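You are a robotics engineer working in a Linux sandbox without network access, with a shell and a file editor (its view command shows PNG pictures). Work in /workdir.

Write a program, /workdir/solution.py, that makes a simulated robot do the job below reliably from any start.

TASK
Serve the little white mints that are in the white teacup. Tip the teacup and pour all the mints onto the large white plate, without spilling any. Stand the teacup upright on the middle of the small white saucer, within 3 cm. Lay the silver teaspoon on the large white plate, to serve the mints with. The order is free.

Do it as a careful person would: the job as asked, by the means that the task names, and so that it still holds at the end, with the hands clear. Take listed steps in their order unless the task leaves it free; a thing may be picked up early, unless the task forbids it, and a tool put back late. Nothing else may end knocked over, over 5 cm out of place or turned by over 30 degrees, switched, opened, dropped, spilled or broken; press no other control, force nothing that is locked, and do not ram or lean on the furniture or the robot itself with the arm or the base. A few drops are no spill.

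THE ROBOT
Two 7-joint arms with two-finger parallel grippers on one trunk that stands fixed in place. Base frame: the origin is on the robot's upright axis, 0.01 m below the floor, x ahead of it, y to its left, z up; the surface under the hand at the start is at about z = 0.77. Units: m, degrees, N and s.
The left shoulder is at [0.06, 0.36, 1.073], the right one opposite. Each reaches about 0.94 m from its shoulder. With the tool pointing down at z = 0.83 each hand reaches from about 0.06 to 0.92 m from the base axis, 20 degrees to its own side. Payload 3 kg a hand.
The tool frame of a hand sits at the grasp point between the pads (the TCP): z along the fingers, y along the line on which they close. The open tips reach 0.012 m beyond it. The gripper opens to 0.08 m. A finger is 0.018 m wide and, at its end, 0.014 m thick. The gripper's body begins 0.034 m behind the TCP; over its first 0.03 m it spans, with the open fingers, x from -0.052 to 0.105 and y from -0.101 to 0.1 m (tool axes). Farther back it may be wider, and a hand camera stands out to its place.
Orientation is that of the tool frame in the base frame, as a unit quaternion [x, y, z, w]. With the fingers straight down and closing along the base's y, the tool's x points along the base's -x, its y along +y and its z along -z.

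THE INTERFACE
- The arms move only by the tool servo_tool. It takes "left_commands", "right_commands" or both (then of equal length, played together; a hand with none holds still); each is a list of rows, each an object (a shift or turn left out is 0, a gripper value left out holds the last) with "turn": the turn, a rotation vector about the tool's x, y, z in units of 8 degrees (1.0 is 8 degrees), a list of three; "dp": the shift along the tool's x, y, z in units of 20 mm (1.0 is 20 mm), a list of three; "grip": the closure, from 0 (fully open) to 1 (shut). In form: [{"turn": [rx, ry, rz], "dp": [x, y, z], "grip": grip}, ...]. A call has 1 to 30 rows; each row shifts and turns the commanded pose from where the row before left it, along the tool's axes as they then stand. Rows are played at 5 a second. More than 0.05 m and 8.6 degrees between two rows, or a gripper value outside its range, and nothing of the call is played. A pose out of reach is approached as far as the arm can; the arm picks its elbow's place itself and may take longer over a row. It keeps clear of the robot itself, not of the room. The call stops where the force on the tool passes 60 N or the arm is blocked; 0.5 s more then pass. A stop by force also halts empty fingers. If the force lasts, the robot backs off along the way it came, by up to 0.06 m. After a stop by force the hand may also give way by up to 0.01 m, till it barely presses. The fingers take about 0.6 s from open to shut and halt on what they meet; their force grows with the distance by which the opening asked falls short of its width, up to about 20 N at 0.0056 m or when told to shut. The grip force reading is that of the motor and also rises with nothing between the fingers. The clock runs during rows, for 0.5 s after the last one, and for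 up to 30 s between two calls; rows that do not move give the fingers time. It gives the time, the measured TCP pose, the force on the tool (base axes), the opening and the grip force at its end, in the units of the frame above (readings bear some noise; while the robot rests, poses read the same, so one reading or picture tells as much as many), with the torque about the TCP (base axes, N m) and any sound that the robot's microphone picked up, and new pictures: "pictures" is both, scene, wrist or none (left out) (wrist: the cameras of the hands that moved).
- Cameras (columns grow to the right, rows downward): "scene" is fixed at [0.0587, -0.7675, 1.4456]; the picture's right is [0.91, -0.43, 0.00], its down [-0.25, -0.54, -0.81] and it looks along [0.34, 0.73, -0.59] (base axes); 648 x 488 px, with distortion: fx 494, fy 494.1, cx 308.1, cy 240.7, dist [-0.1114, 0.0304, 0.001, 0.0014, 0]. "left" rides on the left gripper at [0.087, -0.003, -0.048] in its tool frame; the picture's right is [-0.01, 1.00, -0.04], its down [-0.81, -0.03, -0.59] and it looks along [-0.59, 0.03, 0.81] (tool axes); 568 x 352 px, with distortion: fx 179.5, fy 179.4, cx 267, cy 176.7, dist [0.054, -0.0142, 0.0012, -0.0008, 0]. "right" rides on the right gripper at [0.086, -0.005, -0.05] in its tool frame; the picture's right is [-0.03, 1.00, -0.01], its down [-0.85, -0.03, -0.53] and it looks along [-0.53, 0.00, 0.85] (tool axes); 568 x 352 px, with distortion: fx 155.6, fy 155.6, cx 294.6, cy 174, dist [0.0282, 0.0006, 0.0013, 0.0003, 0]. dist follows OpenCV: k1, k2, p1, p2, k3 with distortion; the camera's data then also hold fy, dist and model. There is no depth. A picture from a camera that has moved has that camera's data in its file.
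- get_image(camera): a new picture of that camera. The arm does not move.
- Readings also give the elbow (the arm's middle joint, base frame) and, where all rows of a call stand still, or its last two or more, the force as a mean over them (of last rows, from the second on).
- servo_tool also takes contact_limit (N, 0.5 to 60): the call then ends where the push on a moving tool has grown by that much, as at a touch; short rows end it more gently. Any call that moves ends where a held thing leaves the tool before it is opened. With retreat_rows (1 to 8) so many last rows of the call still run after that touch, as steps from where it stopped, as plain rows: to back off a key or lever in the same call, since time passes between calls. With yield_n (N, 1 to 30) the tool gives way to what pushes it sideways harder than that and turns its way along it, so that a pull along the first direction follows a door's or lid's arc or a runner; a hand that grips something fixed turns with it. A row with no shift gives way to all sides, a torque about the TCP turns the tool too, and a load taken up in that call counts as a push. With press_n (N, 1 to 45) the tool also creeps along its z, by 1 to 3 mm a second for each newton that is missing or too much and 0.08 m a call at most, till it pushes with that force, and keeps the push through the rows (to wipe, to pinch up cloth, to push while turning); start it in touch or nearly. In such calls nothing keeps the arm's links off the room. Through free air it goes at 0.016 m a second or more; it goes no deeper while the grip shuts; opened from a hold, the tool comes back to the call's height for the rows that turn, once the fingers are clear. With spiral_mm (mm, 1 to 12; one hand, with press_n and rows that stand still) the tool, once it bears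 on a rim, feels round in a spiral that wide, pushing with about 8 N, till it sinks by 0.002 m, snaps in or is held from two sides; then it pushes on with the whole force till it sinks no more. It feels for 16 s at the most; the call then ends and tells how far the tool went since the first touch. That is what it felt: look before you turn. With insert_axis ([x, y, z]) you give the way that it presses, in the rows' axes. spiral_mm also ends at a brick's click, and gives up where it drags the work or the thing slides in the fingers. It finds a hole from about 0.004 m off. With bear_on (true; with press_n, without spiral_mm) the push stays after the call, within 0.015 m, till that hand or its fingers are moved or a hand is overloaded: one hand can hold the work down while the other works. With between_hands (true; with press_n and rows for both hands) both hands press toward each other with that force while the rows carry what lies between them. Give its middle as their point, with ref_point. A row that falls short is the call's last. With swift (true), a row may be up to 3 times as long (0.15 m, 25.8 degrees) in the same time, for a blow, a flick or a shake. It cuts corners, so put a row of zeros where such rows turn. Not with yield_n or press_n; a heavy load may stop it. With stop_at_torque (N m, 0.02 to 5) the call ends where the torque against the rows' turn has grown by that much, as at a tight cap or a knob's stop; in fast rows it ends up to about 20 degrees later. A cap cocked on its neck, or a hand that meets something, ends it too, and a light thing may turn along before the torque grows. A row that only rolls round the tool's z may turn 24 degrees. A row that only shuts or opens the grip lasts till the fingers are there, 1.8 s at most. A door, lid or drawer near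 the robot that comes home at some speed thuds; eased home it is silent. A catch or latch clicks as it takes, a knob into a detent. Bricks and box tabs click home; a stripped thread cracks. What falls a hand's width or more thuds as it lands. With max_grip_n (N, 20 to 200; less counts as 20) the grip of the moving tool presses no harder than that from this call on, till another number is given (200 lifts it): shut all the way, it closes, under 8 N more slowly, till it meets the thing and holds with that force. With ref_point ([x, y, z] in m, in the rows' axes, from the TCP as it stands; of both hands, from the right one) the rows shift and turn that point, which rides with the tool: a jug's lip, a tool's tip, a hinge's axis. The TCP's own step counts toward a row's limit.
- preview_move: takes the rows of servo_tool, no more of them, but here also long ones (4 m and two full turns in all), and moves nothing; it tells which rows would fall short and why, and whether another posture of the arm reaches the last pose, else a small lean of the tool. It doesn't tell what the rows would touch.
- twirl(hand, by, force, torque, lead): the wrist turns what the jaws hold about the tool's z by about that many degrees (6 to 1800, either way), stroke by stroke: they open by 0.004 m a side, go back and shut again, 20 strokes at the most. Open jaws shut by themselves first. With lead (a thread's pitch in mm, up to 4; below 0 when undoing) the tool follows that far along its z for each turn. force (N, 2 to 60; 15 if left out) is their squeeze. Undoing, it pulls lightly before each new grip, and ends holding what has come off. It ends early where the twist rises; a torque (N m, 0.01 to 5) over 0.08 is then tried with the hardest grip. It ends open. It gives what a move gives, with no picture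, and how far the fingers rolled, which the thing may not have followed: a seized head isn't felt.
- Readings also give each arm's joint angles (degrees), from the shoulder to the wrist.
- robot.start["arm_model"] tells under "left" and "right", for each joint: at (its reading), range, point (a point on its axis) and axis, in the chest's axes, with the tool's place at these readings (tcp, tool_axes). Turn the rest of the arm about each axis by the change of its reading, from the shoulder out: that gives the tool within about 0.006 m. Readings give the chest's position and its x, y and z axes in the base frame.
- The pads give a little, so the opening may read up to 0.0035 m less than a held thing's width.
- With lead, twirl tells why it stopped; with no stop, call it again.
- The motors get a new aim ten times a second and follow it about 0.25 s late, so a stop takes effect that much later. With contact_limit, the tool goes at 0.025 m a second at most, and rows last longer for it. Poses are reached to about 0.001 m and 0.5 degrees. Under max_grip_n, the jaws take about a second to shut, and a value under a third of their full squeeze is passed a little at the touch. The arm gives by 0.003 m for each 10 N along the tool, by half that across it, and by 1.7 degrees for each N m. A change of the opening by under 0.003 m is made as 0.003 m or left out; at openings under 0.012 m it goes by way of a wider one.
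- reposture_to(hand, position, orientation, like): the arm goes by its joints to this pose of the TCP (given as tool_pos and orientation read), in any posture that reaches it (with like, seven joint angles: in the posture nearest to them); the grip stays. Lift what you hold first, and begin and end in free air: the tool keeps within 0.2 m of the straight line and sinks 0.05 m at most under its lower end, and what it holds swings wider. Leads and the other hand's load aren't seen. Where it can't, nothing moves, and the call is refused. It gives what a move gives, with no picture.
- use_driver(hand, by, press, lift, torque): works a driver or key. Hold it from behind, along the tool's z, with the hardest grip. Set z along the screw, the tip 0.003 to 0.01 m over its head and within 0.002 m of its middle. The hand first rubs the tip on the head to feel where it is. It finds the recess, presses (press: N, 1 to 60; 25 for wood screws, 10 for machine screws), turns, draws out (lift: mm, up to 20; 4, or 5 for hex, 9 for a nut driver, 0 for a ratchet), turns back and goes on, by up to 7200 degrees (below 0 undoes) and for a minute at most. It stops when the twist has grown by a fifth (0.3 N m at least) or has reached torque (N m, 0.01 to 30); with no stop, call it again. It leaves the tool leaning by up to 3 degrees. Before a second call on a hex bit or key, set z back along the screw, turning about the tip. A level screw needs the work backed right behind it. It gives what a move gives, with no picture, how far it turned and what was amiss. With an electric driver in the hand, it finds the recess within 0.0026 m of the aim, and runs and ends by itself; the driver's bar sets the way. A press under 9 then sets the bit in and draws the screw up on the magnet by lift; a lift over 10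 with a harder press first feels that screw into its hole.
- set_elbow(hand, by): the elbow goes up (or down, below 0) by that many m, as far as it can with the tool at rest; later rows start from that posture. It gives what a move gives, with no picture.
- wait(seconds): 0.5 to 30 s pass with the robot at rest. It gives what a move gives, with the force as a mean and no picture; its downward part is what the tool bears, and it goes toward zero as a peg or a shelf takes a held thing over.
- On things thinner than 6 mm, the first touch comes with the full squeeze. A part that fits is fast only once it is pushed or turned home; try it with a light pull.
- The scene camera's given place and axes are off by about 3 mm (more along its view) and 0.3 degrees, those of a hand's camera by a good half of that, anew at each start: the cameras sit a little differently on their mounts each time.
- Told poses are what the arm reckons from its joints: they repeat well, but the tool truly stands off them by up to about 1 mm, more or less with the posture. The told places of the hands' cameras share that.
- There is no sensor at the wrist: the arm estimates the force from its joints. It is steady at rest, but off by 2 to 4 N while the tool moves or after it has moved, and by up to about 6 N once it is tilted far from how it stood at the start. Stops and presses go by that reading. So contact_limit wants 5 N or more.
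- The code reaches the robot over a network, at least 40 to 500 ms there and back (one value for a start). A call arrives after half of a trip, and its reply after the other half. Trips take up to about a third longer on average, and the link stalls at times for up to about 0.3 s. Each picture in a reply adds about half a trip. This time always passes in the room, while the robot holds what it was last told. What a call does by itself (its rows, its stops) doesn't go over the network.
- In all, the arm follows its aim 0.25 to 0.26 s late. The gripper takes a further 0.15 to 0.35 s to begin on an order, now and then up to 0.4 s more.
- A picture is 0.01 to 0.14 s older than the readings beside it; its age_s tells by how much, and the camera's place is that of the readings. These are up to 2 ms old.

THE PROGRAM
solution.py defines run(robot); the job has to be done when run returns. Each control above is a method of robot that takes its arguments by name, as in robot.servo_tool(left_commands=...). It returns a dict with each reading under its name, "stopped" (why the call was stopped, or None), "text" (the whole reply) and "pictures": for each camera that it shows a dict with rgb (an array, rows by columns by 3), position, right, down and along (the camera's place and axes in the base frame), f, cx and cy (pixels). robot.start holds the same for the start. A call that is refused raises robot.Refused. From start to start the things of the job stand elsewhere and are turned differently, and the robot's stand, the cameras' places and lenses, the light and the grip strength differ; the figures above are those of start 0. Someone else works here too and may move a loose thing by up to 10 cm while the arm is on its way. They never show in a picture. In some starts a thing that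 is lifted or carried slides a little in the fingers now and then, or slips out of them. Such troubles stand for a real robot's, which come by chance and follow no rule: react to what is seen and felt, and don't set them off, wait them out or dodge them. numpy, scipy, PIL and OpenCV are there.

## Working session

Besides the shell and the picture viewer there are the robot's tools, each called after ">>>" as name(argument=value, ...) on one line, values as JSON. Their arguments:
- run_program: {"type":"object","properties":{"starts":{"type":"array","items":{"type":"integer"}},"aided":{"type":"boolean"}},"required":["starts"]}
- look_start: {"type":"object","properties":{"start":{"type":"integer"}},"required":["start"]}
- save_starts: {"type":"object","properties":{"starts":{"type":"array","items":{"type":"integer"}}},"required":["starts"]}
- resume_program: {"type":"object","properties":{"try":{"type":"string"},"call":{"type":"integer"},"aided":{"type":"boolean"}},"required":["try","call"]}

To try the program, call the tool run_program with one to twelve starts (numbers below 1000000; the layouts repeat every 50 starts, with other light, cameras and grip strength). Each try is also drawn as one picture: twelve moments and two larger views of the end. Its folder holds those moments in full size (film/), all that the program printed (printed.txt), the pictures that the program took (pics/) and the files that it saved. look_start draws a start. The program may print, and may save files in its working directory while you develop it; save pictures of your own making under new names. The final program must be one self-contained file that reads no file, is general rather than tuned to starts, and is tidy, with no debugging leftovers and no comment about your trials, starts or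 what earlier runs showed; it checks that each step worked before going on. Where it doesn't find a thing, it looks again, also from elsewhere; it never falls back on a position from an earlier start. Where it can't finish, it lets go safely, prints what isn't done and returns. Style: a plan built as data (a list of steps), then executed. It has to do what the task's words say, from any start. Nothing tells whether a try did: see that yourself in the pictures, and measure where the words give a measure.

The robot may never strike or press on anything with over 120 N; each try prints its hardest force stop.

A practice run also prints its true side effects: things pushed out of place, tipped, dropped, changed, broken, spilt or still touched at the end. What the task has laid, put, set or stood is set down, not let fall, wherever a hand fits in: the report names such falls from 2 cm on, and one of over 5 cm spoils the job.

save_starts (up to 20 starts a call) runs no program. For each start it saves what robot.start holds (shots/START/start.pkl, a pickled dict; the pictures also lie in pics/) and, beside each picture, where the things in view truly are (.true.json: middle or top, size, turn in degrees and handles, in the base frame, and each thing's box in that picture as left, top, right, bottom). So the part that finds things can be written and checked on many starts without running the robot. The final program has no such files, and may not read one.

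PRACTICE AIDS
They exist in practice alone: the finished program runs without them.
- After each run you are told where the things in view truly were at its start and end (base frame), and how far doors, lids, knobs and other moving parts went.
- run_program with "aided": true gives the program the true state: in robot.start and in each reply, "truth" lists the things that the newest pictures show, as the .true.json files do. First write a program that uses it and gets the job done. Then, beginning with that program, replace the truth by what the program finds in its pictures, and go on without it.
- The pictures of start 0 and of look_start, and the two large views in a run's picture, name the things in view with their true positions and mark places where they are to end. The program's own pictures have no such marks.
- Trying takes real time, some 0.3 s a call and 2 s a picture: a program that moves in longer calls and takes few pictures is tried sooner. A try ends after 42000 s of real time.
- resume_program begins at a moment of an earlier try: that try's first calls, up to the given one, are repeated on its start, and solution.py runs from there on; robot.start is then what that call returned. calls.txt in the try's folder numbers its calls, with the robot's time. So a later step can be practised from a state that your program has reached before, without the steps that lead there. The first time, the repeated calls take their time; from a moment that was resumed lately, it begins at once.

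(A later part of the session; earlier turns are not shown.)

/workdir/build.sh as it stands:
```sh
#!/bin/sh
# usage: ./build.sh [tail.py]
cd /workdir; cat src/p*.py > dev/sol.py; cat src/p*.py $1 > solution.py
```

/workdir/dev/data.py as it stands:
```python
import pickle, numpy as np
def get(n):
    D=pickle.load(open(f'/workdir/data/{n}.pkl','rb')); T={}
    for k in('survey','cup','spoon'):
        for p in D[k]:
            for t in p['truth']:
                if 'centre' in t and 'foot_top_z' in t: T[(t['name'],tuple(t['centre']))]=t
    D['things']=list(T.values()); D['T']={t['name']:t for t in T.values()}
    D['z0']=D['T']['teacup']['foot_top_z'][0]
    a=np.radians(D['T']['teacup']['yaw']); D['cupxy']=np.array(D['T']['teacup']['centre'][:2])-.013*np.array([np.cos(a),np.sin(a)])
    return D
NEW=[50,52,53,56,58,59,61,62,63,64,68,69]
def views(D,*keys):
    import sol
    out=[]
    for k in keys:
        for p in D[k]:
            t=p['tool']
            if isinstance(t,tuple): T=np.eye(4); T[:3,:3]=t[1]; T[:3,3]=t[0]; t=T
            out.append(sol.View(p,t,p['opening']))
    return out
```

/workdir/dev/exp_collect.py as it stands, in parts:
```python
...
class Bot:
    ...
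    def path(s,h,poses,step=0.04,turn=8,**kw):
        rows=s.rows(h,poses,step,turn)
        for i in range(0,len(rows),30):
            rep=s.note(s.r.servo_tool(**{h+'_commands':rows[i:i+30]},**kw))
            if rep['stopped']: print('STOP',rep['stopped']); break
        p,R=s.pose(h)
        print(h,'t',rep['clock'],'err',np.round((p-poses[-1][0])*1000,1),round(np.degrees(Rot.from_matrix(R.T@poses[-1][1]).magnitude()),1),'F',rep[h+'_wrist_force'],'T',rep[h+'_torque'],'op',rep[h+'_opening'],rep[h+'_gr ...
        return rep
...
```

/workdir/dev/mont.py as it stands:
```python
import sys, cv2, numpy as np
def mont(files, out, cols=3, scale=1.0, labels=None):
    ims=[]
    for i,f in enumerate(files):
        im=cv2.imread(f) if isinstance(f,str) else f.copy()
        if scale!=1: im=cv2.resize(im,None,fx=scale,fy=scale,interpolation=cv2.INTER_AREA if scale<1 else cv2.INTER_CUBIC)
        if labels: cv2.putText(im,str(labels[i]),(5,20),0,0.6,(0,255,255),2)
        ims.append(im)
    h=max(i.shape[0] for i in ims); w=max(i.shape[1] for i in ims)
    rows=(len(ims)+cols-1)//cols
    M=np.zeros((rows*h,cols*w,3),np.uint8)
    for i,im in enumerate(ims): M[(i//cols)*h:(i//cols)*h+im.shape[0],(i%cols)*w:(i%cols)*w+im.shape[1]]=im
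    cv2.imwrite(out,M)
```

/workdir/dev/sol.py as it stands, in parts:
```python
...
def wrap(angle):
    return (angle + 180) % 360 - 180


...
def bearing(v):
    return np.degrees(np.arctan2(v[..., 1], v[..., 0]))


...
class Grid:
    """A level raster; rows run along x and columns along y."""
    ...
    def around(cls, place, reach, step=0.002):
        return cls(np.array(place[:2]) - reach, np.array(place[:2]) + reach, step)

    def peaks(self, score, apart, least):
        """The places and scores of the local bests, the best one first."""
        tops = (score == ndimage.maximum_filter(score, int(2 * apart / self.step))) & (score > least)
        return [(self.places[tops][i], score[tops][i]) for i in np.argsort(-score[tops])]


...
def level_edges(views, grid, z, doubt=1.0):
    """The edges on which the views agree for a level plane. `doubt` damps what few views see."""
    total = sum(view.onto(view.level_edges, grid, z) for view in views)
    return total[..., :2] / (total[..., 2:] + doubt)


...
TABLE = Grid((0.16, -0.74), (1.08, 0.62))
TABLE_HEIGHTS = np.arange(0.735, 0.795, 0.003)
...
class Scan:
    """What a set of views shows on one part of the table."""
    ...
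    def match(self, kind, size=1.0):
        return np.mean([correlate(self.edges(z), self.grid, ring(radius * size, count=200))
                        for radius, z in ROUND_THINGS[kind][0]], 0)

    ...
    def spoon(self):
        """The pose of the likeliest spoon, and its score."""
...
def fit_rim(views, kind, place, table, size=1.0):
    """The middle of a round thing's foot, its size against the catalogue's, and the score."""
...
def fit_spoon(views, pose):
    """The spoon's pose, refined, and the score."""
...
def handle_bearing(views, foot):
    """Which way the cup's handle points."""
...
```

```bash
cd /workdir && cat dev/lib0.py dev/exp_pour.py dev/feas.py; ls runs/005_start7 runs/005_start7/pics; cat runs/005_start7/printed.txt | head -80
```

```text
import time, pickle
import numpy as np, cv2
from scipy.spatial.transform import Rotation as Rot
DOWN=np.diag([-1.,1,-1])
def rot(axis,deg):
    a=np.asarray({'x':[1,0,0],'y':[0,1,0],'z':[0,0,1]}[axis] if isinstance(axis,str) else axis,float)
    return Rot.from_rotvec(a/np.linalg.norm(a)*np.radians(deg)).as_matrix()
class Bot:
    def __init__(s,robot):
        s.r=robot; s.last=robot.start; s.truth={}; s.cam={}
        s.note(robot.start)
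        for h in('left','right'):
            c=robot.start['pictures'].get(h) if robot.start.get('pictures') else None
            if c is None: c=s.pic(h)
            p,R=s.pose(h)
            s.cam[h]=(R.T@(c['position']-p),R.T@np.array([c['right'],c['down'],c['along']]).T)
    def note(s,rep):
        if 'left_tool_pos' in rep: s.last=rep
        tr=rep.get('truth') or []
        if isinstance(tr,dict): tr=tr.get('things',[])
        for t in tr:
            if 'centre' in t: s.truth[t['name']]=t
        return rep
    def pose(s,h): return np.array(s.last[h+'_tool_pos']),Rot.from_quat(s.last[h+'_orientation']).as_matrix()
    def pic(s,c): return s.note(s.r.get_image(camera=c))['pictures'][c]
    def rows(s,h,poses,step=0.04,turn=8):
        p,R=s.pose(h); rows=[]
        for q,Q in poses:
            q=np.array(q,float); w=Rot.from_matrix(R.T@Q).as_rotvec()
            n=int(max(1,np.ceil(np.linalg.norm(q-p)/step),np.ceil(np.degrees(np.linalg.norm(w))/turn)))
            d=(q-p)/n
            for i in range(n):
                rows.append({'dp':(R.T@d/0.02).tolist(),'turn':(np.degrees(w)/n/8).tolist()})
                R=R@Rot.from_rotvec(w/n).as_matrix()
            p=q
        return rows
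    def path(s,h,poses,step=0.04,turn=8,**kw):
        rows=s.rows(h,poses,step,turn)
        for i in range(0,len(rows),30):
            rep=s.note(s.r.servo_tool(**{h+'_commands':rows[i:i+30]},**kw))
            if rep['stopped']: print('STOP',rep['stopped']); break
        p,R=s.pose(h)
        print(h,'t',rep['clock'],'err',np.round((p-poses[-1][0])*1000,1),round(np.degrees(Rot.from_matrix(R.T@poses[-1][1]).magnitude()),1),'F',rep[h+'_wrist_force'],'T',rep[h+'_torque'],'op',rep[h+'_opening'],rep[h+'_gripper_force'],'q',rep[h+'_joint angles'])
        return rep
    def go(s,h,p,R,**kw): return s.path(h,[(np.array(p,float),R)],**kw)
    def grip(s,h,w,**kw):
        rep=s.note(s.r.servo_tool(**{h+'_commands':[{'grip':float(1-w/0.08)},{},{},{}]},**kw))
        print('grip',rep[h+'_opening'],rep[h+'_gripper_force'],rep[h+'_wrist_force'],rep[h+'_torque'],rep['stopped']); return rep
    def campose(s,h,eye,at,right=(0,1,0)):
        z=np.array(at,float)-eye; z/=np.linalg.norm(z); x=np.array(right,float); x-=z*(x@z); x/=np.linalg.norm(x)
        C=np.array([x,np.cross(z,x),z]).T; R=C@s.cam[h][1].T
        R=Rot.from_matrix(R).as_matrix()
        return np.array(eye)-R@s.cam[h][0],R
import numpy as np
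PROFILE=np.array([[.021,0],[.022,.003],[.031,.012],[.037,.022],[.0405,.034],[.043,.062]])
def U(a): return np.array([np.cos(np.radians(a)),np.sin(np.radians(a)),0])
def wrap(a): return (a+180)%360-180
def run(robot):
    b=Bot(robot); H='right'
    t=b.truth['teacup']; z0=t['foot_top_z'][0]; c=np.array(t['centre'])-0.013*U(t['yaw']); c[2]=z0
    pl=np.array(b.truth['side plate']['centre']); pl[2]=z0
    b.go('left',[0.4,0.42,1.1],DOWN); b.pic('left')
    sa=np.array(b.truth['saucer']['centre']); sa[2]=z0
    beta=35
    for k in range(2):
        t=b.truth['teacup']; c=np.array(t['centre'])-0.013*U(t['yaw']); c[2]=z0
        lam=min((l for l in range(-180,180,5) if abs(wrap(l-t['yaw']))>=75),key=lambda l:abs(wrap(l-100)))
        side=-1
        # cup frame: x to lip
        gR=rot('x',-5*side)@rot('y',-beta)@DOWN; gp=np.array([-0.002,side*0.0408,0.053])
        C=rot('z',lam)
        tool=lambda p,C:(p+C@gp,C@gR)
        if k==0:
            b.go(H,c+[0,0,0.2],rot('z',lam)@rot('y',20)@DOWN); b.pic(H)
    print('lam',lam,'side',side)
    b.grip(H,0.03)
    b.go(H,*tool(c+[0,0,0.1],C))
    b.go(H,*tool(c+[0,0,0.03],C),step=0.02)
    b.go(H,*tool(c,C),step=0.005); b.pic(H)
    b.grip(H,0.0); b.pic(H)
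    b.go(H,*tool(c+[0,0,0.04],C),step=0.01); b.pic(H); print(b.truth['teacup'])
    psi=100
    def pour(th,gap=0.012,back=0.02):
        T=rot('y',th); low=min((T@[r,0,z])[2] for r,z in PROFILE); lip=T@[.043,0,.062]
        floor=0.007+0.02*np.clip((60-th)/30,0,1)
        p=np.array([-back-lip[0],0,floor+gap-low])
        return tool(pl+rot('z',psi)@p,rot('z',psi)@T)
    b.go(H,*pour(0),step=0.02,turn=6)
    b.go('left',*b.campose('left',pl+[0.0,0.32,0.36],pl+[0,0.1,0],right=(0,1,0.5)))
    b.path(H,[pour(a) for a in range(5,61,5)]); 
    for a0 in range(60,125,5):
        b.path(H,[pour(a) for a in np.arange(a0+1,a0+5.1,.5)]); b.pic(H); b.pic('scene'); print(a0+5,b.truth['teacup'])
    b.path(H,[pour(a,gap=0.03) for a in range(125,-1,-5)])
    C=rot('z',90)
    b.go(H,*tool(sa+[0,0,0.05],C),step=0.025)
    b.go(H,*tool(sa+[0,0,0.015],C),step=0.01)
    b.go(H,*tool(sa+[0,0,0.0],C),step=0.002,contact_limit=6); b.pic(H); print(b.truth['teacup'])
    b.grip(H,0.025)
    b.go(H,*tool(sa+[0,0,0.1],C),step=0.015)
    b.go(H,*b.campose(H,pl+[0,0,0.22],pl)); b.pic(H)
from data import *; from truthmap import *; from kin import *
import itertools
def box(x,y,z,s=.008):
    g=[np.linspace(a,b,max(2,int(np.ceil((b-a)/s))+1)) for a,b in(x,y,z)]
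    P=np.stack(np.meshgrid(*g,indexing='ij'),-1); m=np.ones(P.shape[:3],bool); m[1:-1,1:-1,1:-1]=False; return P[m]
HP=np.vstack([box((-.02,.02),(-.102,.102),(-.1,-.034),.012),box((-.055,-.03),(-.018,.018),(-.08,-.04),.02),box((.075,.11),(-.018,.018),(-.08,-.045),.02),box((-.04,.04),(-.04,.04),(-.2,-.1),.02)])
X,Y=np.meshgrid(np.arange(.35,1.1,.004),np.arange(-.2,.65,.004),indexing='ij'); Z=np.arange(0,.24,.004)
for n in range(20):
    D=get(n); H=tmap(D['things'],D['z0'],X,Y,('teaspoon','teacup'))
    occ=Z[None,None]<=H[...,None]; F=(ndi.distance_transform_edt(~occ)-ndi.distance_transform_edt(occ))*.004-.002
    sp=D['T']['teaspoon']; res=[]
    for s,dy,pit,rol,flip in itertools.product((-.04,-.025,-.01,.005),(-40,-30,-20,-10,0,10,20,30,40),(-30,-15,0,15,30),(-10,0,10),(0,180)):
        R=rot('z',sp['yaw']+dy+flip)@rot('x',rol)@rot('y',pit)@DOWN; Q=HP@R.T
        for lat in(-.024,-.012,0,.012,.024):
            p=np.array(sp['centre'])+s*U(sp['yaw'])+lat*U(sp['yaw']+dy+90); p[2]=.015
            i=np.round((Q+p-[.35,-.2,0])/.004).astype(int).clip(0,np.array(F.shape)-1)
            c=F[i[:,0],i[:,1],i[:,2]].min()
            res.append((min(c,.02)*1000-abs(s)*100-abs(dy)*.1-abs(pit)*.08-abs(rol)*.2-abs(lat)*150,round(c*1000),s,dy,pit,rol,flip,lat,p,R))
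    res.sort(key=lambda r:-r[0]); plain=max(r[1] for r in res if r[3]==r[4]==r[5]==r[7]==0 and r[2]>-.02)
    for r in res:
        d,q=posture('left',r[8]+[0,0,D['z0']],r[9])
        if d<.705: break
    print(n,'plain',plain,'best',r[1:8],round(d,3),q.round())
runs/005_start7:
calls.txt
film
film.png
pics
printed.txt
solution.py

runs/005_start7/pics:
000_left.json
000_left.png
000_right.json
000_right.png
000_scene.json
000_scene.png
002_left.json
002_left.png
005_right.json
005_right.png
011_right.json
011_right.png
013_right.json
013_right.png
016_right.json
016_right.png
021_right.json
021_right.png
022_scene.json
022_scene.png
024_right.json
024_right.png
025_scene.json
025_scene.png
027_right.json
027_right.png
028_scene.json
028_scene.png
030_right.json
030_right.png
031_scene.json
031_scene.png
033_right.json
033_right.png
034_scene.json
034_scene.png
036_right.json
036_right.png
037_scene.json
037_scene.png
039_right.json
039_right.png
040_scene.json
040_scene.png
042_right.json
042_right.png
043_scene.json
043_scene.png
045_right.json
045_right.png
046_scene.json
046_scene.png
048_right.json
048_right.png
049_scene.json
049_scene.png
051_right.json
051_right.png
052_scene.json
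052_scene.png
054_right.json
054_right.png
055_scene.json
055_scene.png
057_right.json
057_right.png
058_scene.json
058_scene.png
065_right.json
065_right.png
070_right.json
070_right.png
left t 1.8 err [-0.3  0.5 -0.4] 0.3 F [1.1, -1.4, 1.3] T [-0.07, 0.06, 0.05] op 0.08 0.1 q [-0.9, -38.6, -8.2, 149.9, -5.3, 68.3, -5.4]
right t 5.2 err [-0.6 -0.1  0.8] 0.3 F [0.2, -1.1, 0.9] T [0.08, -0.04, -0.09] op 0.08 0.0 q [25.7, 22.4, 24.3, 106.3, -26.4, 68.9, -37.7]
lam 100 side -1
grip 0.0301 0.0 [1.0, -1.3, 0.3] [0.03, 0.08, -0.15] None
right t 9.7 err [ 0.7 -0.9 -0.2] 0.4 F [2.4, 0.3, -3.1] T [-0.04, 0.46, 0.46] op 0.0301 0.0 q [-8.7, 30.9, 46.4, 119.4, 23.6, 30.9, -86.6]
right t 11.1 err [-0.1  0.3 -0.7] 0.5 F [-2.0, 2.1, -1.2] T [-0.25, -0.09, 0.31] op 0.0301 0.2 q [-5.9, 40.5, 43.4, 118.3, 21.4, 24.0, -89.7]
right t 12.9 err [-0.3  0.8  0.4] 0.4 F [1.3, 1.5, -0.3] T [-0.17, 0.23, 0.36] op 0.0301 0.1 q [-3.9, 44.0, 41.3, 117.4, 20.2, 21.3, -89.8]
grip 0.005 62.9 [0.3, 2.3, 1.3] [-0.26, 0.44, 0.28] None
right t 16.4 err [-0.1 -0.8 -0.8] 0.6 F [-0.3, 0.6, -4.5] T [0.03, 0.01, 0.14] op 0.0048 63.3 q [-6.3, 38.8, 43.8, 119.1, 21.0, 24.1, -88.8]
{'name': 'teacup', 'centre': [0.484, 0.028, 0.821], 'size': [0.112, 0.086, 0.062], 'yaw': -124.0, 'tilt': 4, 'foot_top_z': [0.785, 0.857], 'handles': [[0.454, -0.015, 0.828]]}
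right t 20.8 err [-1.3  0.7 -1.9] 0.2 F [1.2, 1.4, -3.2] T [-0.2, 0.19, 0.35] op 0.0046 62.8 q [-53.1, 21.8, 48.4, 139.4, 24.9, 42.7, -124.2]
right t 23.8 err [ 0.7 -0.5  0.1] 0.2 F [-0.5, -1.6, -2.1] T [0.12, -0.1, -0.11] op 0.0046 62.7 q [-10.8, 16.6, 23.1, 140.1, -50.3, 42.0, -41.3]
right t 26.2 err [-0.7  0.5  0.8] 0.5 F [-0.9, -3.0, -2.7] T [0.19, -0.15, -0.19] op 0.0046 63.1 q [-7.7, 17.7, 22.8, 138.6, -53.0, 47.3, -36.6]
65 {'name': 'teacup', 'centre': [0.457, -0.33, 0.819], 'size': [0.112, 0.086, 0.062], 'yaw': -144.0, 'tilt': 65, 'foot_top_z': [0.743, 0.896], 'handles': [[0.422, -0.346, 0.857]]}
right t 29.0 err [ 0.8 -0.5  0.1] 0.3 F [-2.0, -2.4, -2.6] T [0.04, -0.22, -0.19] op 0.0046 63.5 q [-4.6, 19.2, 22.1, 137.3, -56.9, 52.0, -31.5]
70 {'name': 'teacup', 'centre': [0.458, -0.329, 0.82], 'size': [0.112, 0.086, 0.062], 'yaw': -148.0, 'tilt': 70, 'foot_top_z': [0.744, 0.896], 'handles': [[0.422, -0.341, 0.857]]}
right t 31.7 err [-0.5  0.7 -0.3] 0.2 F [-1.5, -0.6, -1.7] T [-0.1, -0.28, -0.19] op 0.0046 63.2 q [-1.8, 21.0, 21.9, 135.7, -58.5, 57.1, -28.5]
75 {'name': 'teacup', 'centre': [0.456, -0.324, 0.821], 'size': [0.112, 0.086, 0.062], 'yaw': -152.0, 'tilt': 75, 'foot_top_z': [0.745, 0.896], 'handles': [[0.42, -0.333, 0.859]]}
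right t 34.4 err [ 0.5 -0.2 -0.1] 0.3 F [0.3, -2.9, -0.6] T [0.21, -0.14, -0.32] op 0.0046 62.9 q [1.2, 22.9, 21.5, 134.0, -60.6, 62.4, -24.8]
80 {'name': 'teacup', 'centre': [0.456, -0.321, 0.822], 'size': [0.112, 0.086, 0.062], 'yaw': -157.0, 'tilt': 80, 'foot_top_z': [0.748, 0.896], 'handles': [[0.419, -0.327, 0.86]]}
right t 37.2 err [ 1.1 -0.2 -0. ] 0.3 F [-1.5, -1.9, -3.3] T [-0.14, -0.32, -0.19] op 0.0046 63.1 q [4.2, 25.3, 21.0, 131.9, -61.7, 68.1, -22.6]
85 {'name': 'teacup', 'centre': [0.456, -0.317, 0.824], 'size': [0.112, 0.086, 0.062], 'yaw': -161.0, 'tilt': 85, 'foot_top_z': [0.751, 0.896], 'handles': [[0.419, -0.319, 0.862]]}
right t 39.9 err [0.5 0.7 0.7] 0.2 F [-0.1, -2.5, -0.7] T [0.07, -0.3, -0.39] op 0.0046 63.1 q [7.0, 27.2, 20.7, 130.1, -62.3, 73.4, -20.3]
90 {'name': 'teacup', 'centre': [0.454, -0.312, 0.827], 'size': [0.112, 0.086, 0.062], 'yaw': -166.0, 'tilt': 90, 'foot_top_z': [0.757, 0.897], 'handles': [[0.417, -0.311, 0.865]]}
right t 42.6 err [-0.7  0.4 -0.6] 0.3 F [0.3, -2.6, -1.4] T [-0.09, -0.25, -0.38] op 0.0046 63.0 q [9.8, 29.6, 20.1, 128.3, -63.3, 78.6, -18.2]
95 {'name': 'teacup', 'centre': [0.453, -0.307, 0.829], 'size': [0.112, 0.086, 0.062], 'yaw': -171.0, 'tilt': 95, 'foot_top_z': [0.757, 0.901], 'handles': [[0.414, -0.304, 0.866]]}
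right t 45.4 err [ 0.4 -0.2  0. ] 0.3 F [-0.3, -1.4, -2.1] T [-0.26, -0.18, -0.36] op 0.0048 62.8 q [12.7, 32.3, 19.2, 125.8, -63.7, 84.1, -16.1]
100 {'name': 'teacup', 'centre': [0.453, -0.303, 0.832], 'size': [0.112, 0.086, 0.062], 'yaw': -177.0, 'tilt': 100, 'foot_top_z': [0.757, 0.906], 'handles': [[0.414, -0.296, 0.867]]}
right t 48.1 err [-0.1  0.6 -0.1] 0.3 F [0.0, -1.0, -3.5] T [-0.52, -0.21, -0.5] op 0.0048 63.5 q [15.5, 35.2, 18.4, 123.4, -64.0, 89.4, -15.0]
105 {'name': 'teacup', 'centre': [0.452, -0.297, 0.834], 'size': [0.112, 0.086, 0.062], 'yaw': 178.0, 'tilt': 105, 'foot_top_z': [0.759, 0.91], 'handles': [[0.413, -0.287, 0.869]]}
right t 50.9 err [0.5 0.9 0. ] 0.2 F [-0.7, -2.0, -2.0] T [-0.28, -0.09, -0.38] op 0.0048 63.1 q [18.2, 38.0, 17.4, 121.0, -64.3, 94.2, -13.5]
110 {'name': 'teacup', 'centre': [0.451, -0.292, 0.835], 'size': [0.112, 0.086, 0.062], 'yaw': 174.0, 'tilt': 110, 'foot_top_z': [0.759, 0.912], 'handles': [[0.411, -0.279, 0.868]]}
right t 53.6 err [ 0.4 -0.8 -0.9] 0.1 F [0.5, -3.7, -1.8] T [-0.4, -0.07, -0.51] op 0.0046 62.8 q [20.8, 41.2, 16.2, 118.3, -64.5, 99.1, -12.5]
115 {'name': 'teacup', 'centre': [0.45, -0.288, 0.836], 'size': [0.112, 0.086, 0.062], 'yaw': 169.0, 'tilt': 115, 'foot_top_z': [0.759, 0.913], 'handles': [[0.41, -0.272, 0.867]]}
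right t 56.3 err [0.4 1.  0.4] 0.6 F [-1.5, -3.9, 0.4] T [-0.25, -0.17, -0.28] op 0.0046 62.7 q [23.3, 44.0, 15.2, 115.7, -64.4, 103.4, -11.4]
120 {'name': 'teacup', 'centre': [0.449, -0.281, 0.837], 'size': [0.112, 0.086, 0.062], 'yaw': 166.0, 'tilt': 119, 'foot_top_z': [0.761, 0.914], 'handles': [[0.408, -0.263, 0.866]]}
right t 59.1 err [-0.1  0.2  0.3] 0.2 F [-0.5, -1.2, 1.9] T [-0.4, -0.08, -0.38] op 0.0046 63.3 q [25.8, 47.3, 13.8, 112.9, -64.7, 108.1, -11.1]
125 {'name': 'teacup', 'centre': [0.448, -0.276, 0.838], 'size': [0.112, 0.086, 0.062], 'yaw': 162.0, 'tilt': 125, 'foot_top_z': [0.762, 0.913], 'handles': [[0.407, -0.256, 0.865]]}
right t 65.2 err [0.1 1.  0.1] 0.8 F [0.2, 0.6, -5.2] T [0.14, 0.04, 0.33] op 0.0046 62.7 q [-37.1, 13.9, 33.4, 138.8, 34.0, 48.0, -129.4]
right t 70.2 err [ 1.4 -0.5  0.5] 0.4 F [0.2, 1.6, -4.3] T [-0.09, 0.11, 0.23] op 0.0046 63.0 q [27.3, 40.0, 31.0, 109.2, 31.5, 12.8, -69.7]
right t 71.6 err [-0.  -0.5 -0.4] 0.4 F [1.4, 1.0, -4.0] T [-0.04, 0.19, 0.42] op 0.0046 63.0 q [26.6, 45.2, 32.3, 108.1, 31.3, 8.9, -72.5]
STOP stopped in row 5 (right hand): the force on the tool changed by as much as was asked; the commanded pose now lies on the row's line, as far along as the tool got
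right t 73.3 err [-0.1  0.8 10.5] 0.3 F [-0.3, 0.4, -2.8] T [0.02, 0.04, 0.26] op 0.0046 63.2 q [26.7, 45.9, 32.2, 107.7, 31.1, 8.7, -72.6]
{'name': 'teacup', 'centre': [0.397, 0.214, 0.793], 'size': [0.112, 0.086, 0.062], 'yaw': -134.0, 'tilt': 4, 'foot_top_z': [0.757, 0.828], 'handles': [[0.36, 0.177, 0.799]]}
grip 0.0246 0.1 [-0.2, 1.2, -1.4] [-0.04, 0.08, 0.28] None
right t 76.9 err [-0.  -0.2 -0.3] 0.4 F [-0.3, 2.1, -2.3] T [-0.15, 0.18, 0.24] op 0.0246 0.1 q [26.4, 33.8, 31.5, 110.6, 30.1, 17.2, -66.1]
right t 80.3 err [-1.1 -1.   0.1] 0.7 F [-2.2, -0.2, -0.4] T [-0.21, -0.2, 0.05] op 0.0246 0.0 q [14.0, 16.1, -4.7, 124.8, 10.0, 67.9, 8.3]
```

View /workdir/start0/pics/000_scene.png

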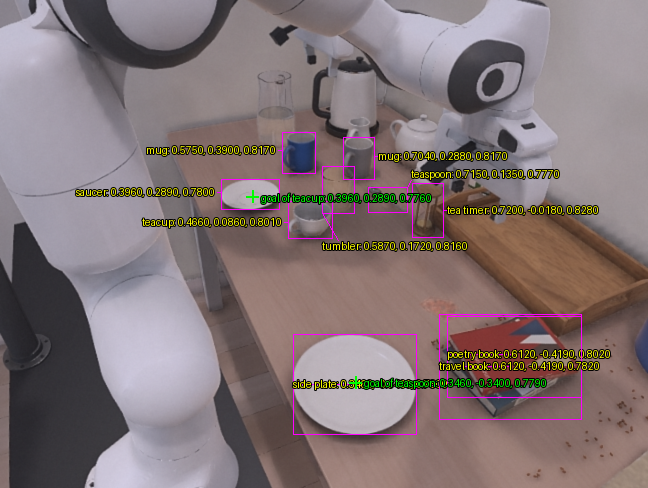

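View /workdir/runs/005_start7/film.png

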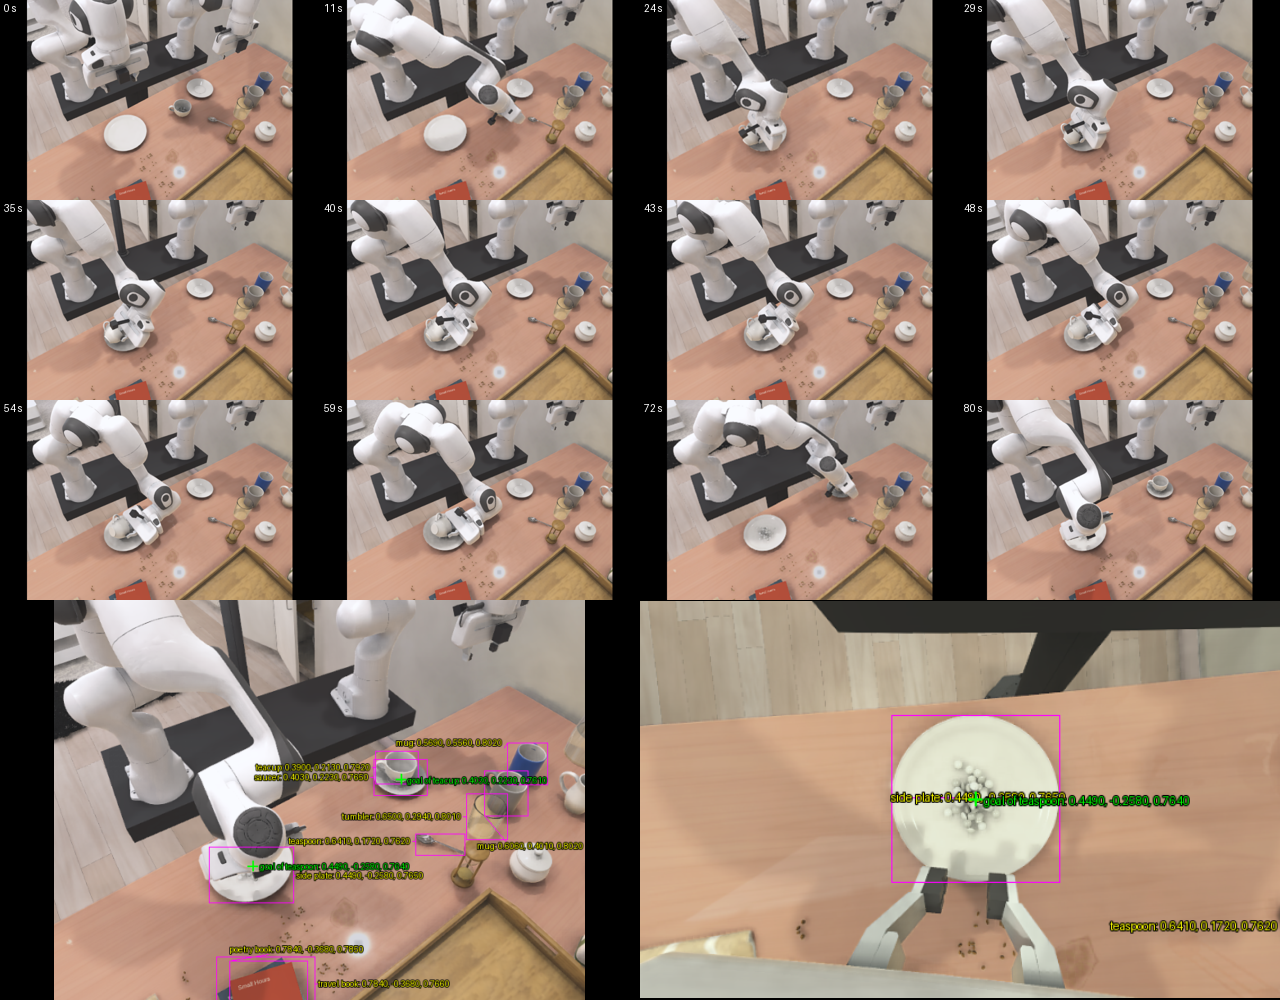

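```bash
cd /workdir/dev && python -c "
from mont import *
d='../runs/005_start7/pics/'
mont([d+f+'_right.png' for f in ['005','011','013','016','021','039','051','057','065']],'../tmp/a.jpg',3,1.0)
"
```

```text
(no output)
```

View /workdir/tmp/a.jpg

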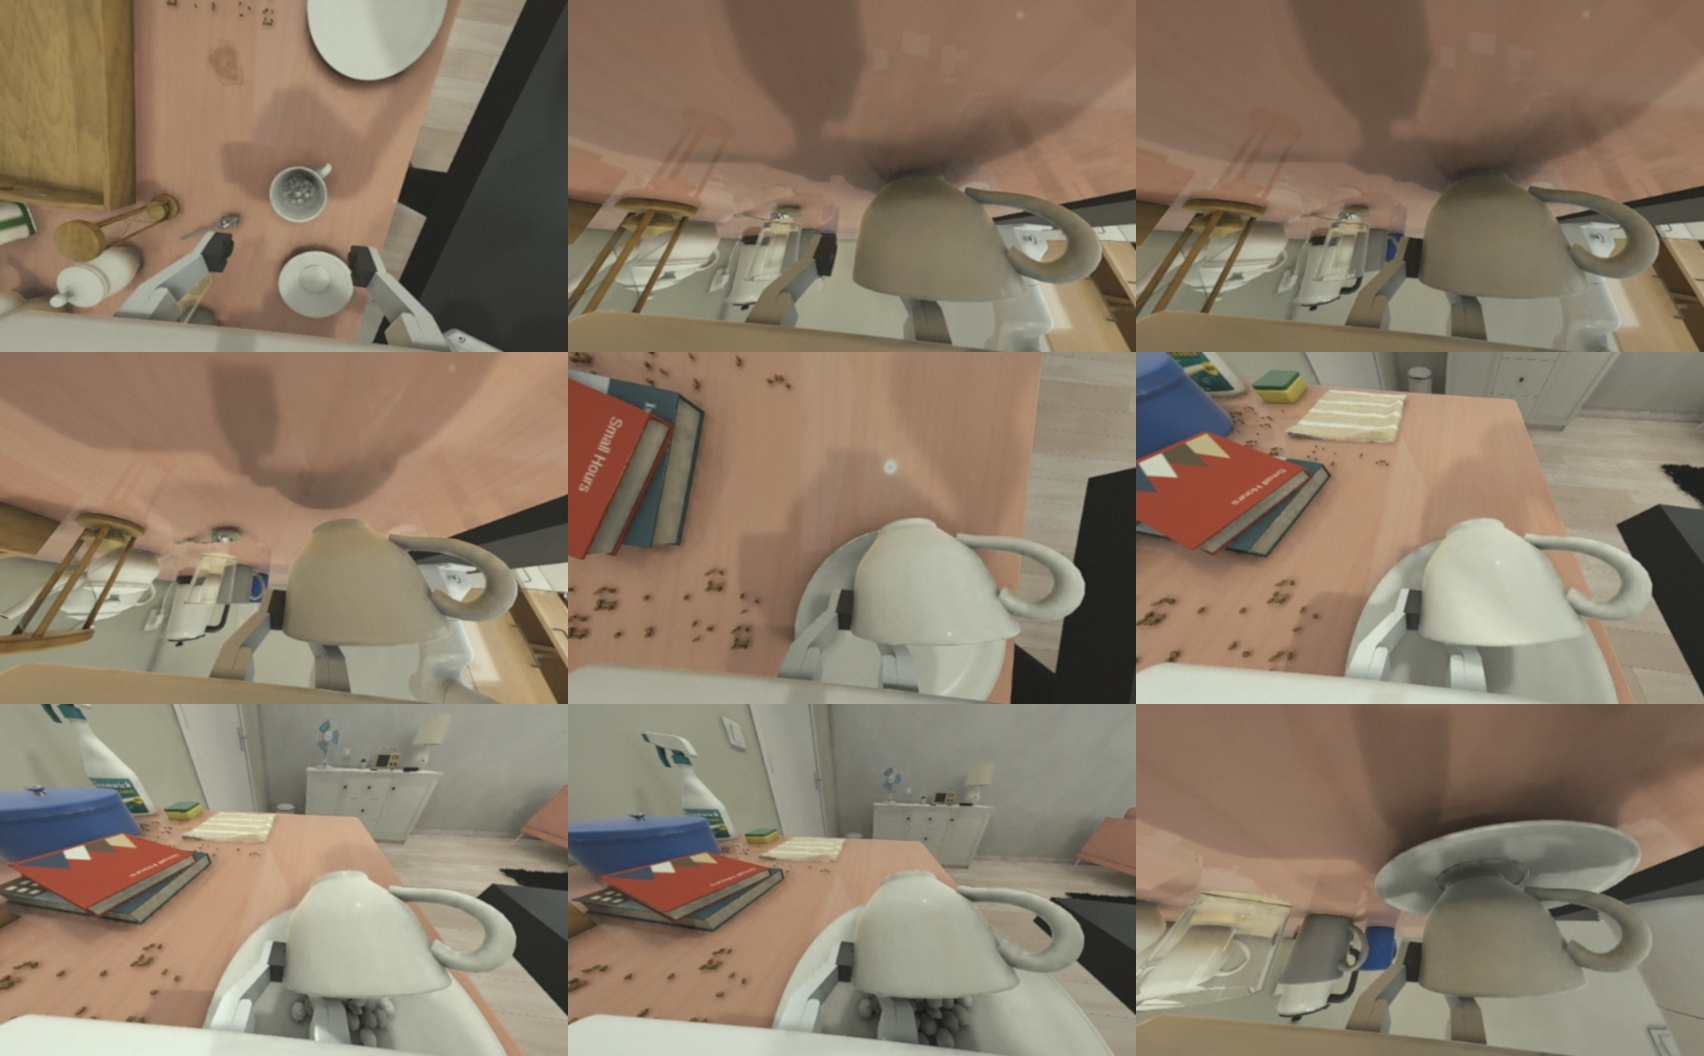

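```bash
cd /workdir/dev && cat > t4.py <<'E'
from sol import *; from data import *
import sys,time
np.set_printoptions(suppress=True,linewidth=200,legacy='1.25')
for n in NEW:
    D=get(n); V=views(D,'survey'); T=D['T']; z0=D['z0']; t0=time.time()
    sc=[]
    for z in TABLE_HEIGHTS:
        S=Scan(V,TABLE,z); sc.append(S.match('plate').max()+S.match('saucer').max())
    z=TABLE_HEIGHTS[np.argmax(sc)]; S=Scan(V,TABLE,z); zs=[]
    for k in('plate','saucer','cup'):
        p,s=TABLE.peaks(S.match(k),.03,.1)[0]; zs.append(fit_rim(V,k,p,z)[0][2]-z0)
    # texture on the table
    zz=z+np.arange(-.012,.0121,.002); e=[(level_edges(V,TABLE,a,2.)**2).sum() for a in zz]
    tb=z0+np.mean(zs)
    C=views(D,'cup'); g=Grid.around(D['cupxy'],.16); pk=g.peaks(Scan(C,g,tb,.5).match('cup'),.02,.02)[:3]
    p,sz,s=fit_rim(C,'cup',pk[0][0],tb)
    W=views(D,'spoon'); g=Grid.around(T['teaspoon']['centre'],.2); sp=Scan(W,g,tb,.5).spoon(); P,s2=fit_spoon(W,sp[0][0])
    print(n,round((z-z0)*1000),(np.array(zs)*1000).round(1),'tex',round((zz[np.argmax(e)]-z0)*1000),'| cup',[b.round(2) for a,b in pk],((p-[*D['cupxy'],z0])*1000).round(1),sz.round(3),s.round(2),wrap(handle_bearing(C,p)[0]-T['teacup']['yaw']),'| spoon',[b.round(2) for a,b in sp],(np.linalg.inv(P)@[*T['teaspoon']['centre'],1]*1000)[:2].round(1),wrap(bearing(P[:,0])-T['teaspoon']['yaw']).round(),s2.round(2),round(time.time()-t0))
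E
cd .. && ./build.sh && cd dev && python t4.py; python - <<'E'
import sys; sys.path.insert(0,'/workdir/dev')
from data import *
import collections
R=collections.defaultdict(list)
for n in range(20):
    D=get(n)
    for t in D['things']: R[t['name']].append([*t['centre'][:2],t['size'][0],t['size'][1],t['foot_top_z'][1]-D['z0'],np.hypot(*(np.array(t['centre'])-D['T']['teaspoon']['centre'])[:2]),np.hypot(*(np.array(t['centre'])-D['T']['side plate']['centre'])[:2]),t.get('tilt',0)])
np.set_printoptions(suppress=True,linewidth=200,precision=2)
for k,v in R.items(): print(k,len(v),np.min(v,0),np.max(v,0))
E
```

```text
50 -2 [-0.5 -1.  -1.8] tex 2 | cup [0.41, 0.13, 0.08] [-1.9  0.4 -6.4] 1.058 0.64 1.0 | spoon [0.34, 0.13, 0.1] [-0.7 -0.7] 1.0 0.56 6
52 -1 [-0.2 -0.4  0.3] tex 3 | cup [0.38, 0.08, 0.06] [-3.4  2.9  2. ] 1.022 0.8 0.0 | spoon [0.32, 0.12, 0.11] [0.  0.7] 0.0 0.46 6
53 0 [ 2.9 -0.6  1.8] tex 6 | cup [0.36, 0.05, 0.05] [ 0.  -2.   2.7] 1.019 0.6 -6.0 | spoon [0.37, 0.11, 0.1] [-0.  -0.8] 0.0 0.54 5
56 -1 [-1.1  1.9 -2.2] tex 3 | cup [0.37, 0.07, 0.07] [ 2.1 -0.4 -0.7] 1.018 0.65 1.0 | spoon [0.32, 0.09, 0.09] [-2.8  0.4] -1.0 0.44 5
58 3 [2.3 1.6 0.9] tex 3 | cup [0.45, 0.06, 0.05] [0.5 4.  2.2] 1.024 0.84 0.0 | spoon [0.34, 0.1, 0.1] [-2.7  1.8] 1.0 0.5 5
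59 -1 [-2.8 -1.2 -2.8] tex -1 | cup [0.51, 0.06, 0.06] [-1.3  0.8  0.9] 1.003 0.76 0.0 | spoon [0.4, 0.12, 0.11] [-2.7 -1.3] 1.0 0.61 5
61 1 [-0.5  3.2 -1.2] tex 1 | cup [0.42, 0.05, 0.05] [-0.4  4.  -0.9] 1.023 0.71 -1.0 | spoon [0.35, 0.13, 0.08] [-1.3  0.9] -0.0 0.6 5
62 -2 [-2.1 -2.2 -1.8] tex 4 | cup [0.39, 0.06, 0.06] [ 3.2 -2.5 -1.4] 1.014 0.56 0.0 | spoon [0.39, 0.12, 0.11] [1.9 1.7] 1.0 0.57 5
63 1 [ 0.7  1.6 -0.3] tex 3 | cup [0.42, 0.05, 0.05] [-1.   2.3 -1. ] 1.026 0.78 1.0 | spoon [0.38, 0.09, 0.09] [-0.7 -0.2] 0.0 0.59 5
64 -1 [-3.6 -1.4 -4.2] tex -1 | cup [0.39, 0.06, 0.05] [-0.9  2.5 -2.1] 1.014 0.63 1.0 | spoon [0.36, 0.14, 0.12] [ 0.6 -1.1] 0.0 0.64 5
68 -1 [ 2.7 -3.2 -1.3] tex 3 | cup [0.36, 0.07, 0.07] [-0.7  2.2  0.1] 1.028 0.78 1.0 | spoon [0.3, 0.09, 0.09] [-2.8  1.4] 1.0 0.43 5
69 3 [1.8 1.9 3.2] tex 7 | cup [0.4, 0.08, 0.08] [ 0.7 -1.5  5. ] 1.018 0.69 1.0 | spoon [0.37, 0.09, 0.08] [-0.7  1.2] 0.0 0.52 5
teacup 20 [ 0.35 -0.28  0.11  0.09  0.06  0.12  0.18  0.  ] [0.71 0.09 0.11 0.09 0.06 0.52 0.52 0.  ]
side plate 20 [ 0.32 -0.52  0.2   0.2   0.02  0.3   0.    0.  ] [ 0.49 -0.08  0.2   0.2   0.02  0.8   0.    0.  ]
teaspoon 20 [0.57 0.08 0.14 0.03 0.01 0.   0.3  0.  ] [0.84 0.37 0.14 0.03 0.02 0.   0.8  0.  ]
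milk jug 20 [0.71 0.33 0.12 0.07 0.1  0.2  0.64 0.  ] [0.91 0.6  0.12 0.07 0.1  0.44 1.03 0.  ]
tea timer 20 [ 0.69 -0.05  0.05  0.05  0.11  0.1   0.26  0.  ] [0.79 0.2  0.06 0.06 0.13 0.24 0.66 0.  ]
mug 40 [0.56 0.21 0.12 0.08 0.09 0.11 0.43 0.  ] [0.8  0.6  0.12 0.08 0.09 0.43 0.99 0.  ]
teapot lid 20 [0.89 0.24 0.09 0.09 0.15 0.19 0.64 0.  ] [1.09 0.53 0.09 0.09 0.15 0.48 1.06 0.  ]
teapot 20 [0.89 0.24 0.25 0.14 0.12 0.19 0.64 0.  ] [1.09 0.53 0.25 0.14 0.12 0.48 1.06 0.  ]
kettle 14 [0.81 0.52 0.22 0.16 0.21 0.37 0.83 0.  ] [0.96 0.73 0.22 0.16 0.21 0.55 1.21 0.  ]
sugar bowl lid 20 [0.8  0.03 0.08 0.08 0.09 0.09 0.47 0.  ] [0.97 0.3  0.08 0.08 0.09 0.28 0.82 0.  ]
water jug 14 [0.55 0.6  0.17 0.12 0.21 0.44 0.79 0.  ] [0.75 0.8  0.17 0.12 0.21 0.64 1.21 0.  ]
tumbler 20 [0.55 0.06 0.08 0.08 0.09 0.09 0.3  0.  ] [0.73 0.32 0.08 0.08 0.09 0.21 0.7  0.  ]
sugar bowl 20 [0.8  0.03 0.09 0.09 0.06 0.09 0.47 0.  ] [0.97 0.3  0.09 0.09 0.06 0.28 0.82 0.  ]
poetry book 20 [ 0.6  -0.58  0.12  0.18  0.04  0.51  0.23  0.  ] [ 0.78 -0.3   0.12  0.19  0.04  0.74  0.47  0.  ]
travel book 20 [ 0.6  -0.58  0.13  0.2   0.02  0.51  0.23  0.  ] [ 0.78 -0.3   0.14  0.21  0.02  0.74  0.47  0.  ]
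lid 40 [ 0.86 -0.68  0.08  0.08  0.1   0.21  0.48  0.  ] [1.09 0.34 0.2  0.2  0.12 0.84 0.95 0.  ]
biscuit tin 17 [ 0.86 -0.68  0.2   0.2   0.08  0.69  0.48  0.  ] [ 0.97 -0.43  0.2   0.2   0.08  0.84  0.73  0.  ]
saucer 20 [ 0.33 -0.1   0.15  0.15  0.02  0.23  0.28  0.  ] [0.48 0.31 0.15 0.15 0.02 0.51 0.71 0.  ]
tea tin 20 [0.96 0.05 0.07 0.07 0.11 0.21 0.59 0.  ] [1.09 0.34 0.07 0.07 0.11 0.42 0.95 0.  ]
wooden tray 19 [ 0.91 -0.27  0.43  0.29  0.06  0.36  0.42  0.  ] [ 0.99 -0.01  0.46  0.31  0.06  0.45  0.66  0.  ]
kettle base 3 [0.9  0.51 0.18 0.18 0.02 0.41 1.06 0.  ] [0.99 0.55 0.18 0.18 0.02 0.43 1.16 0.  ]
spray bottle 2 [ 0.92 -0.71  0.11  0.06  0.27  0.92  0.73  0.  ] [ 0.97 -0.68  0.11  0.06  0.27  1.05  0.74  0.  ]
```

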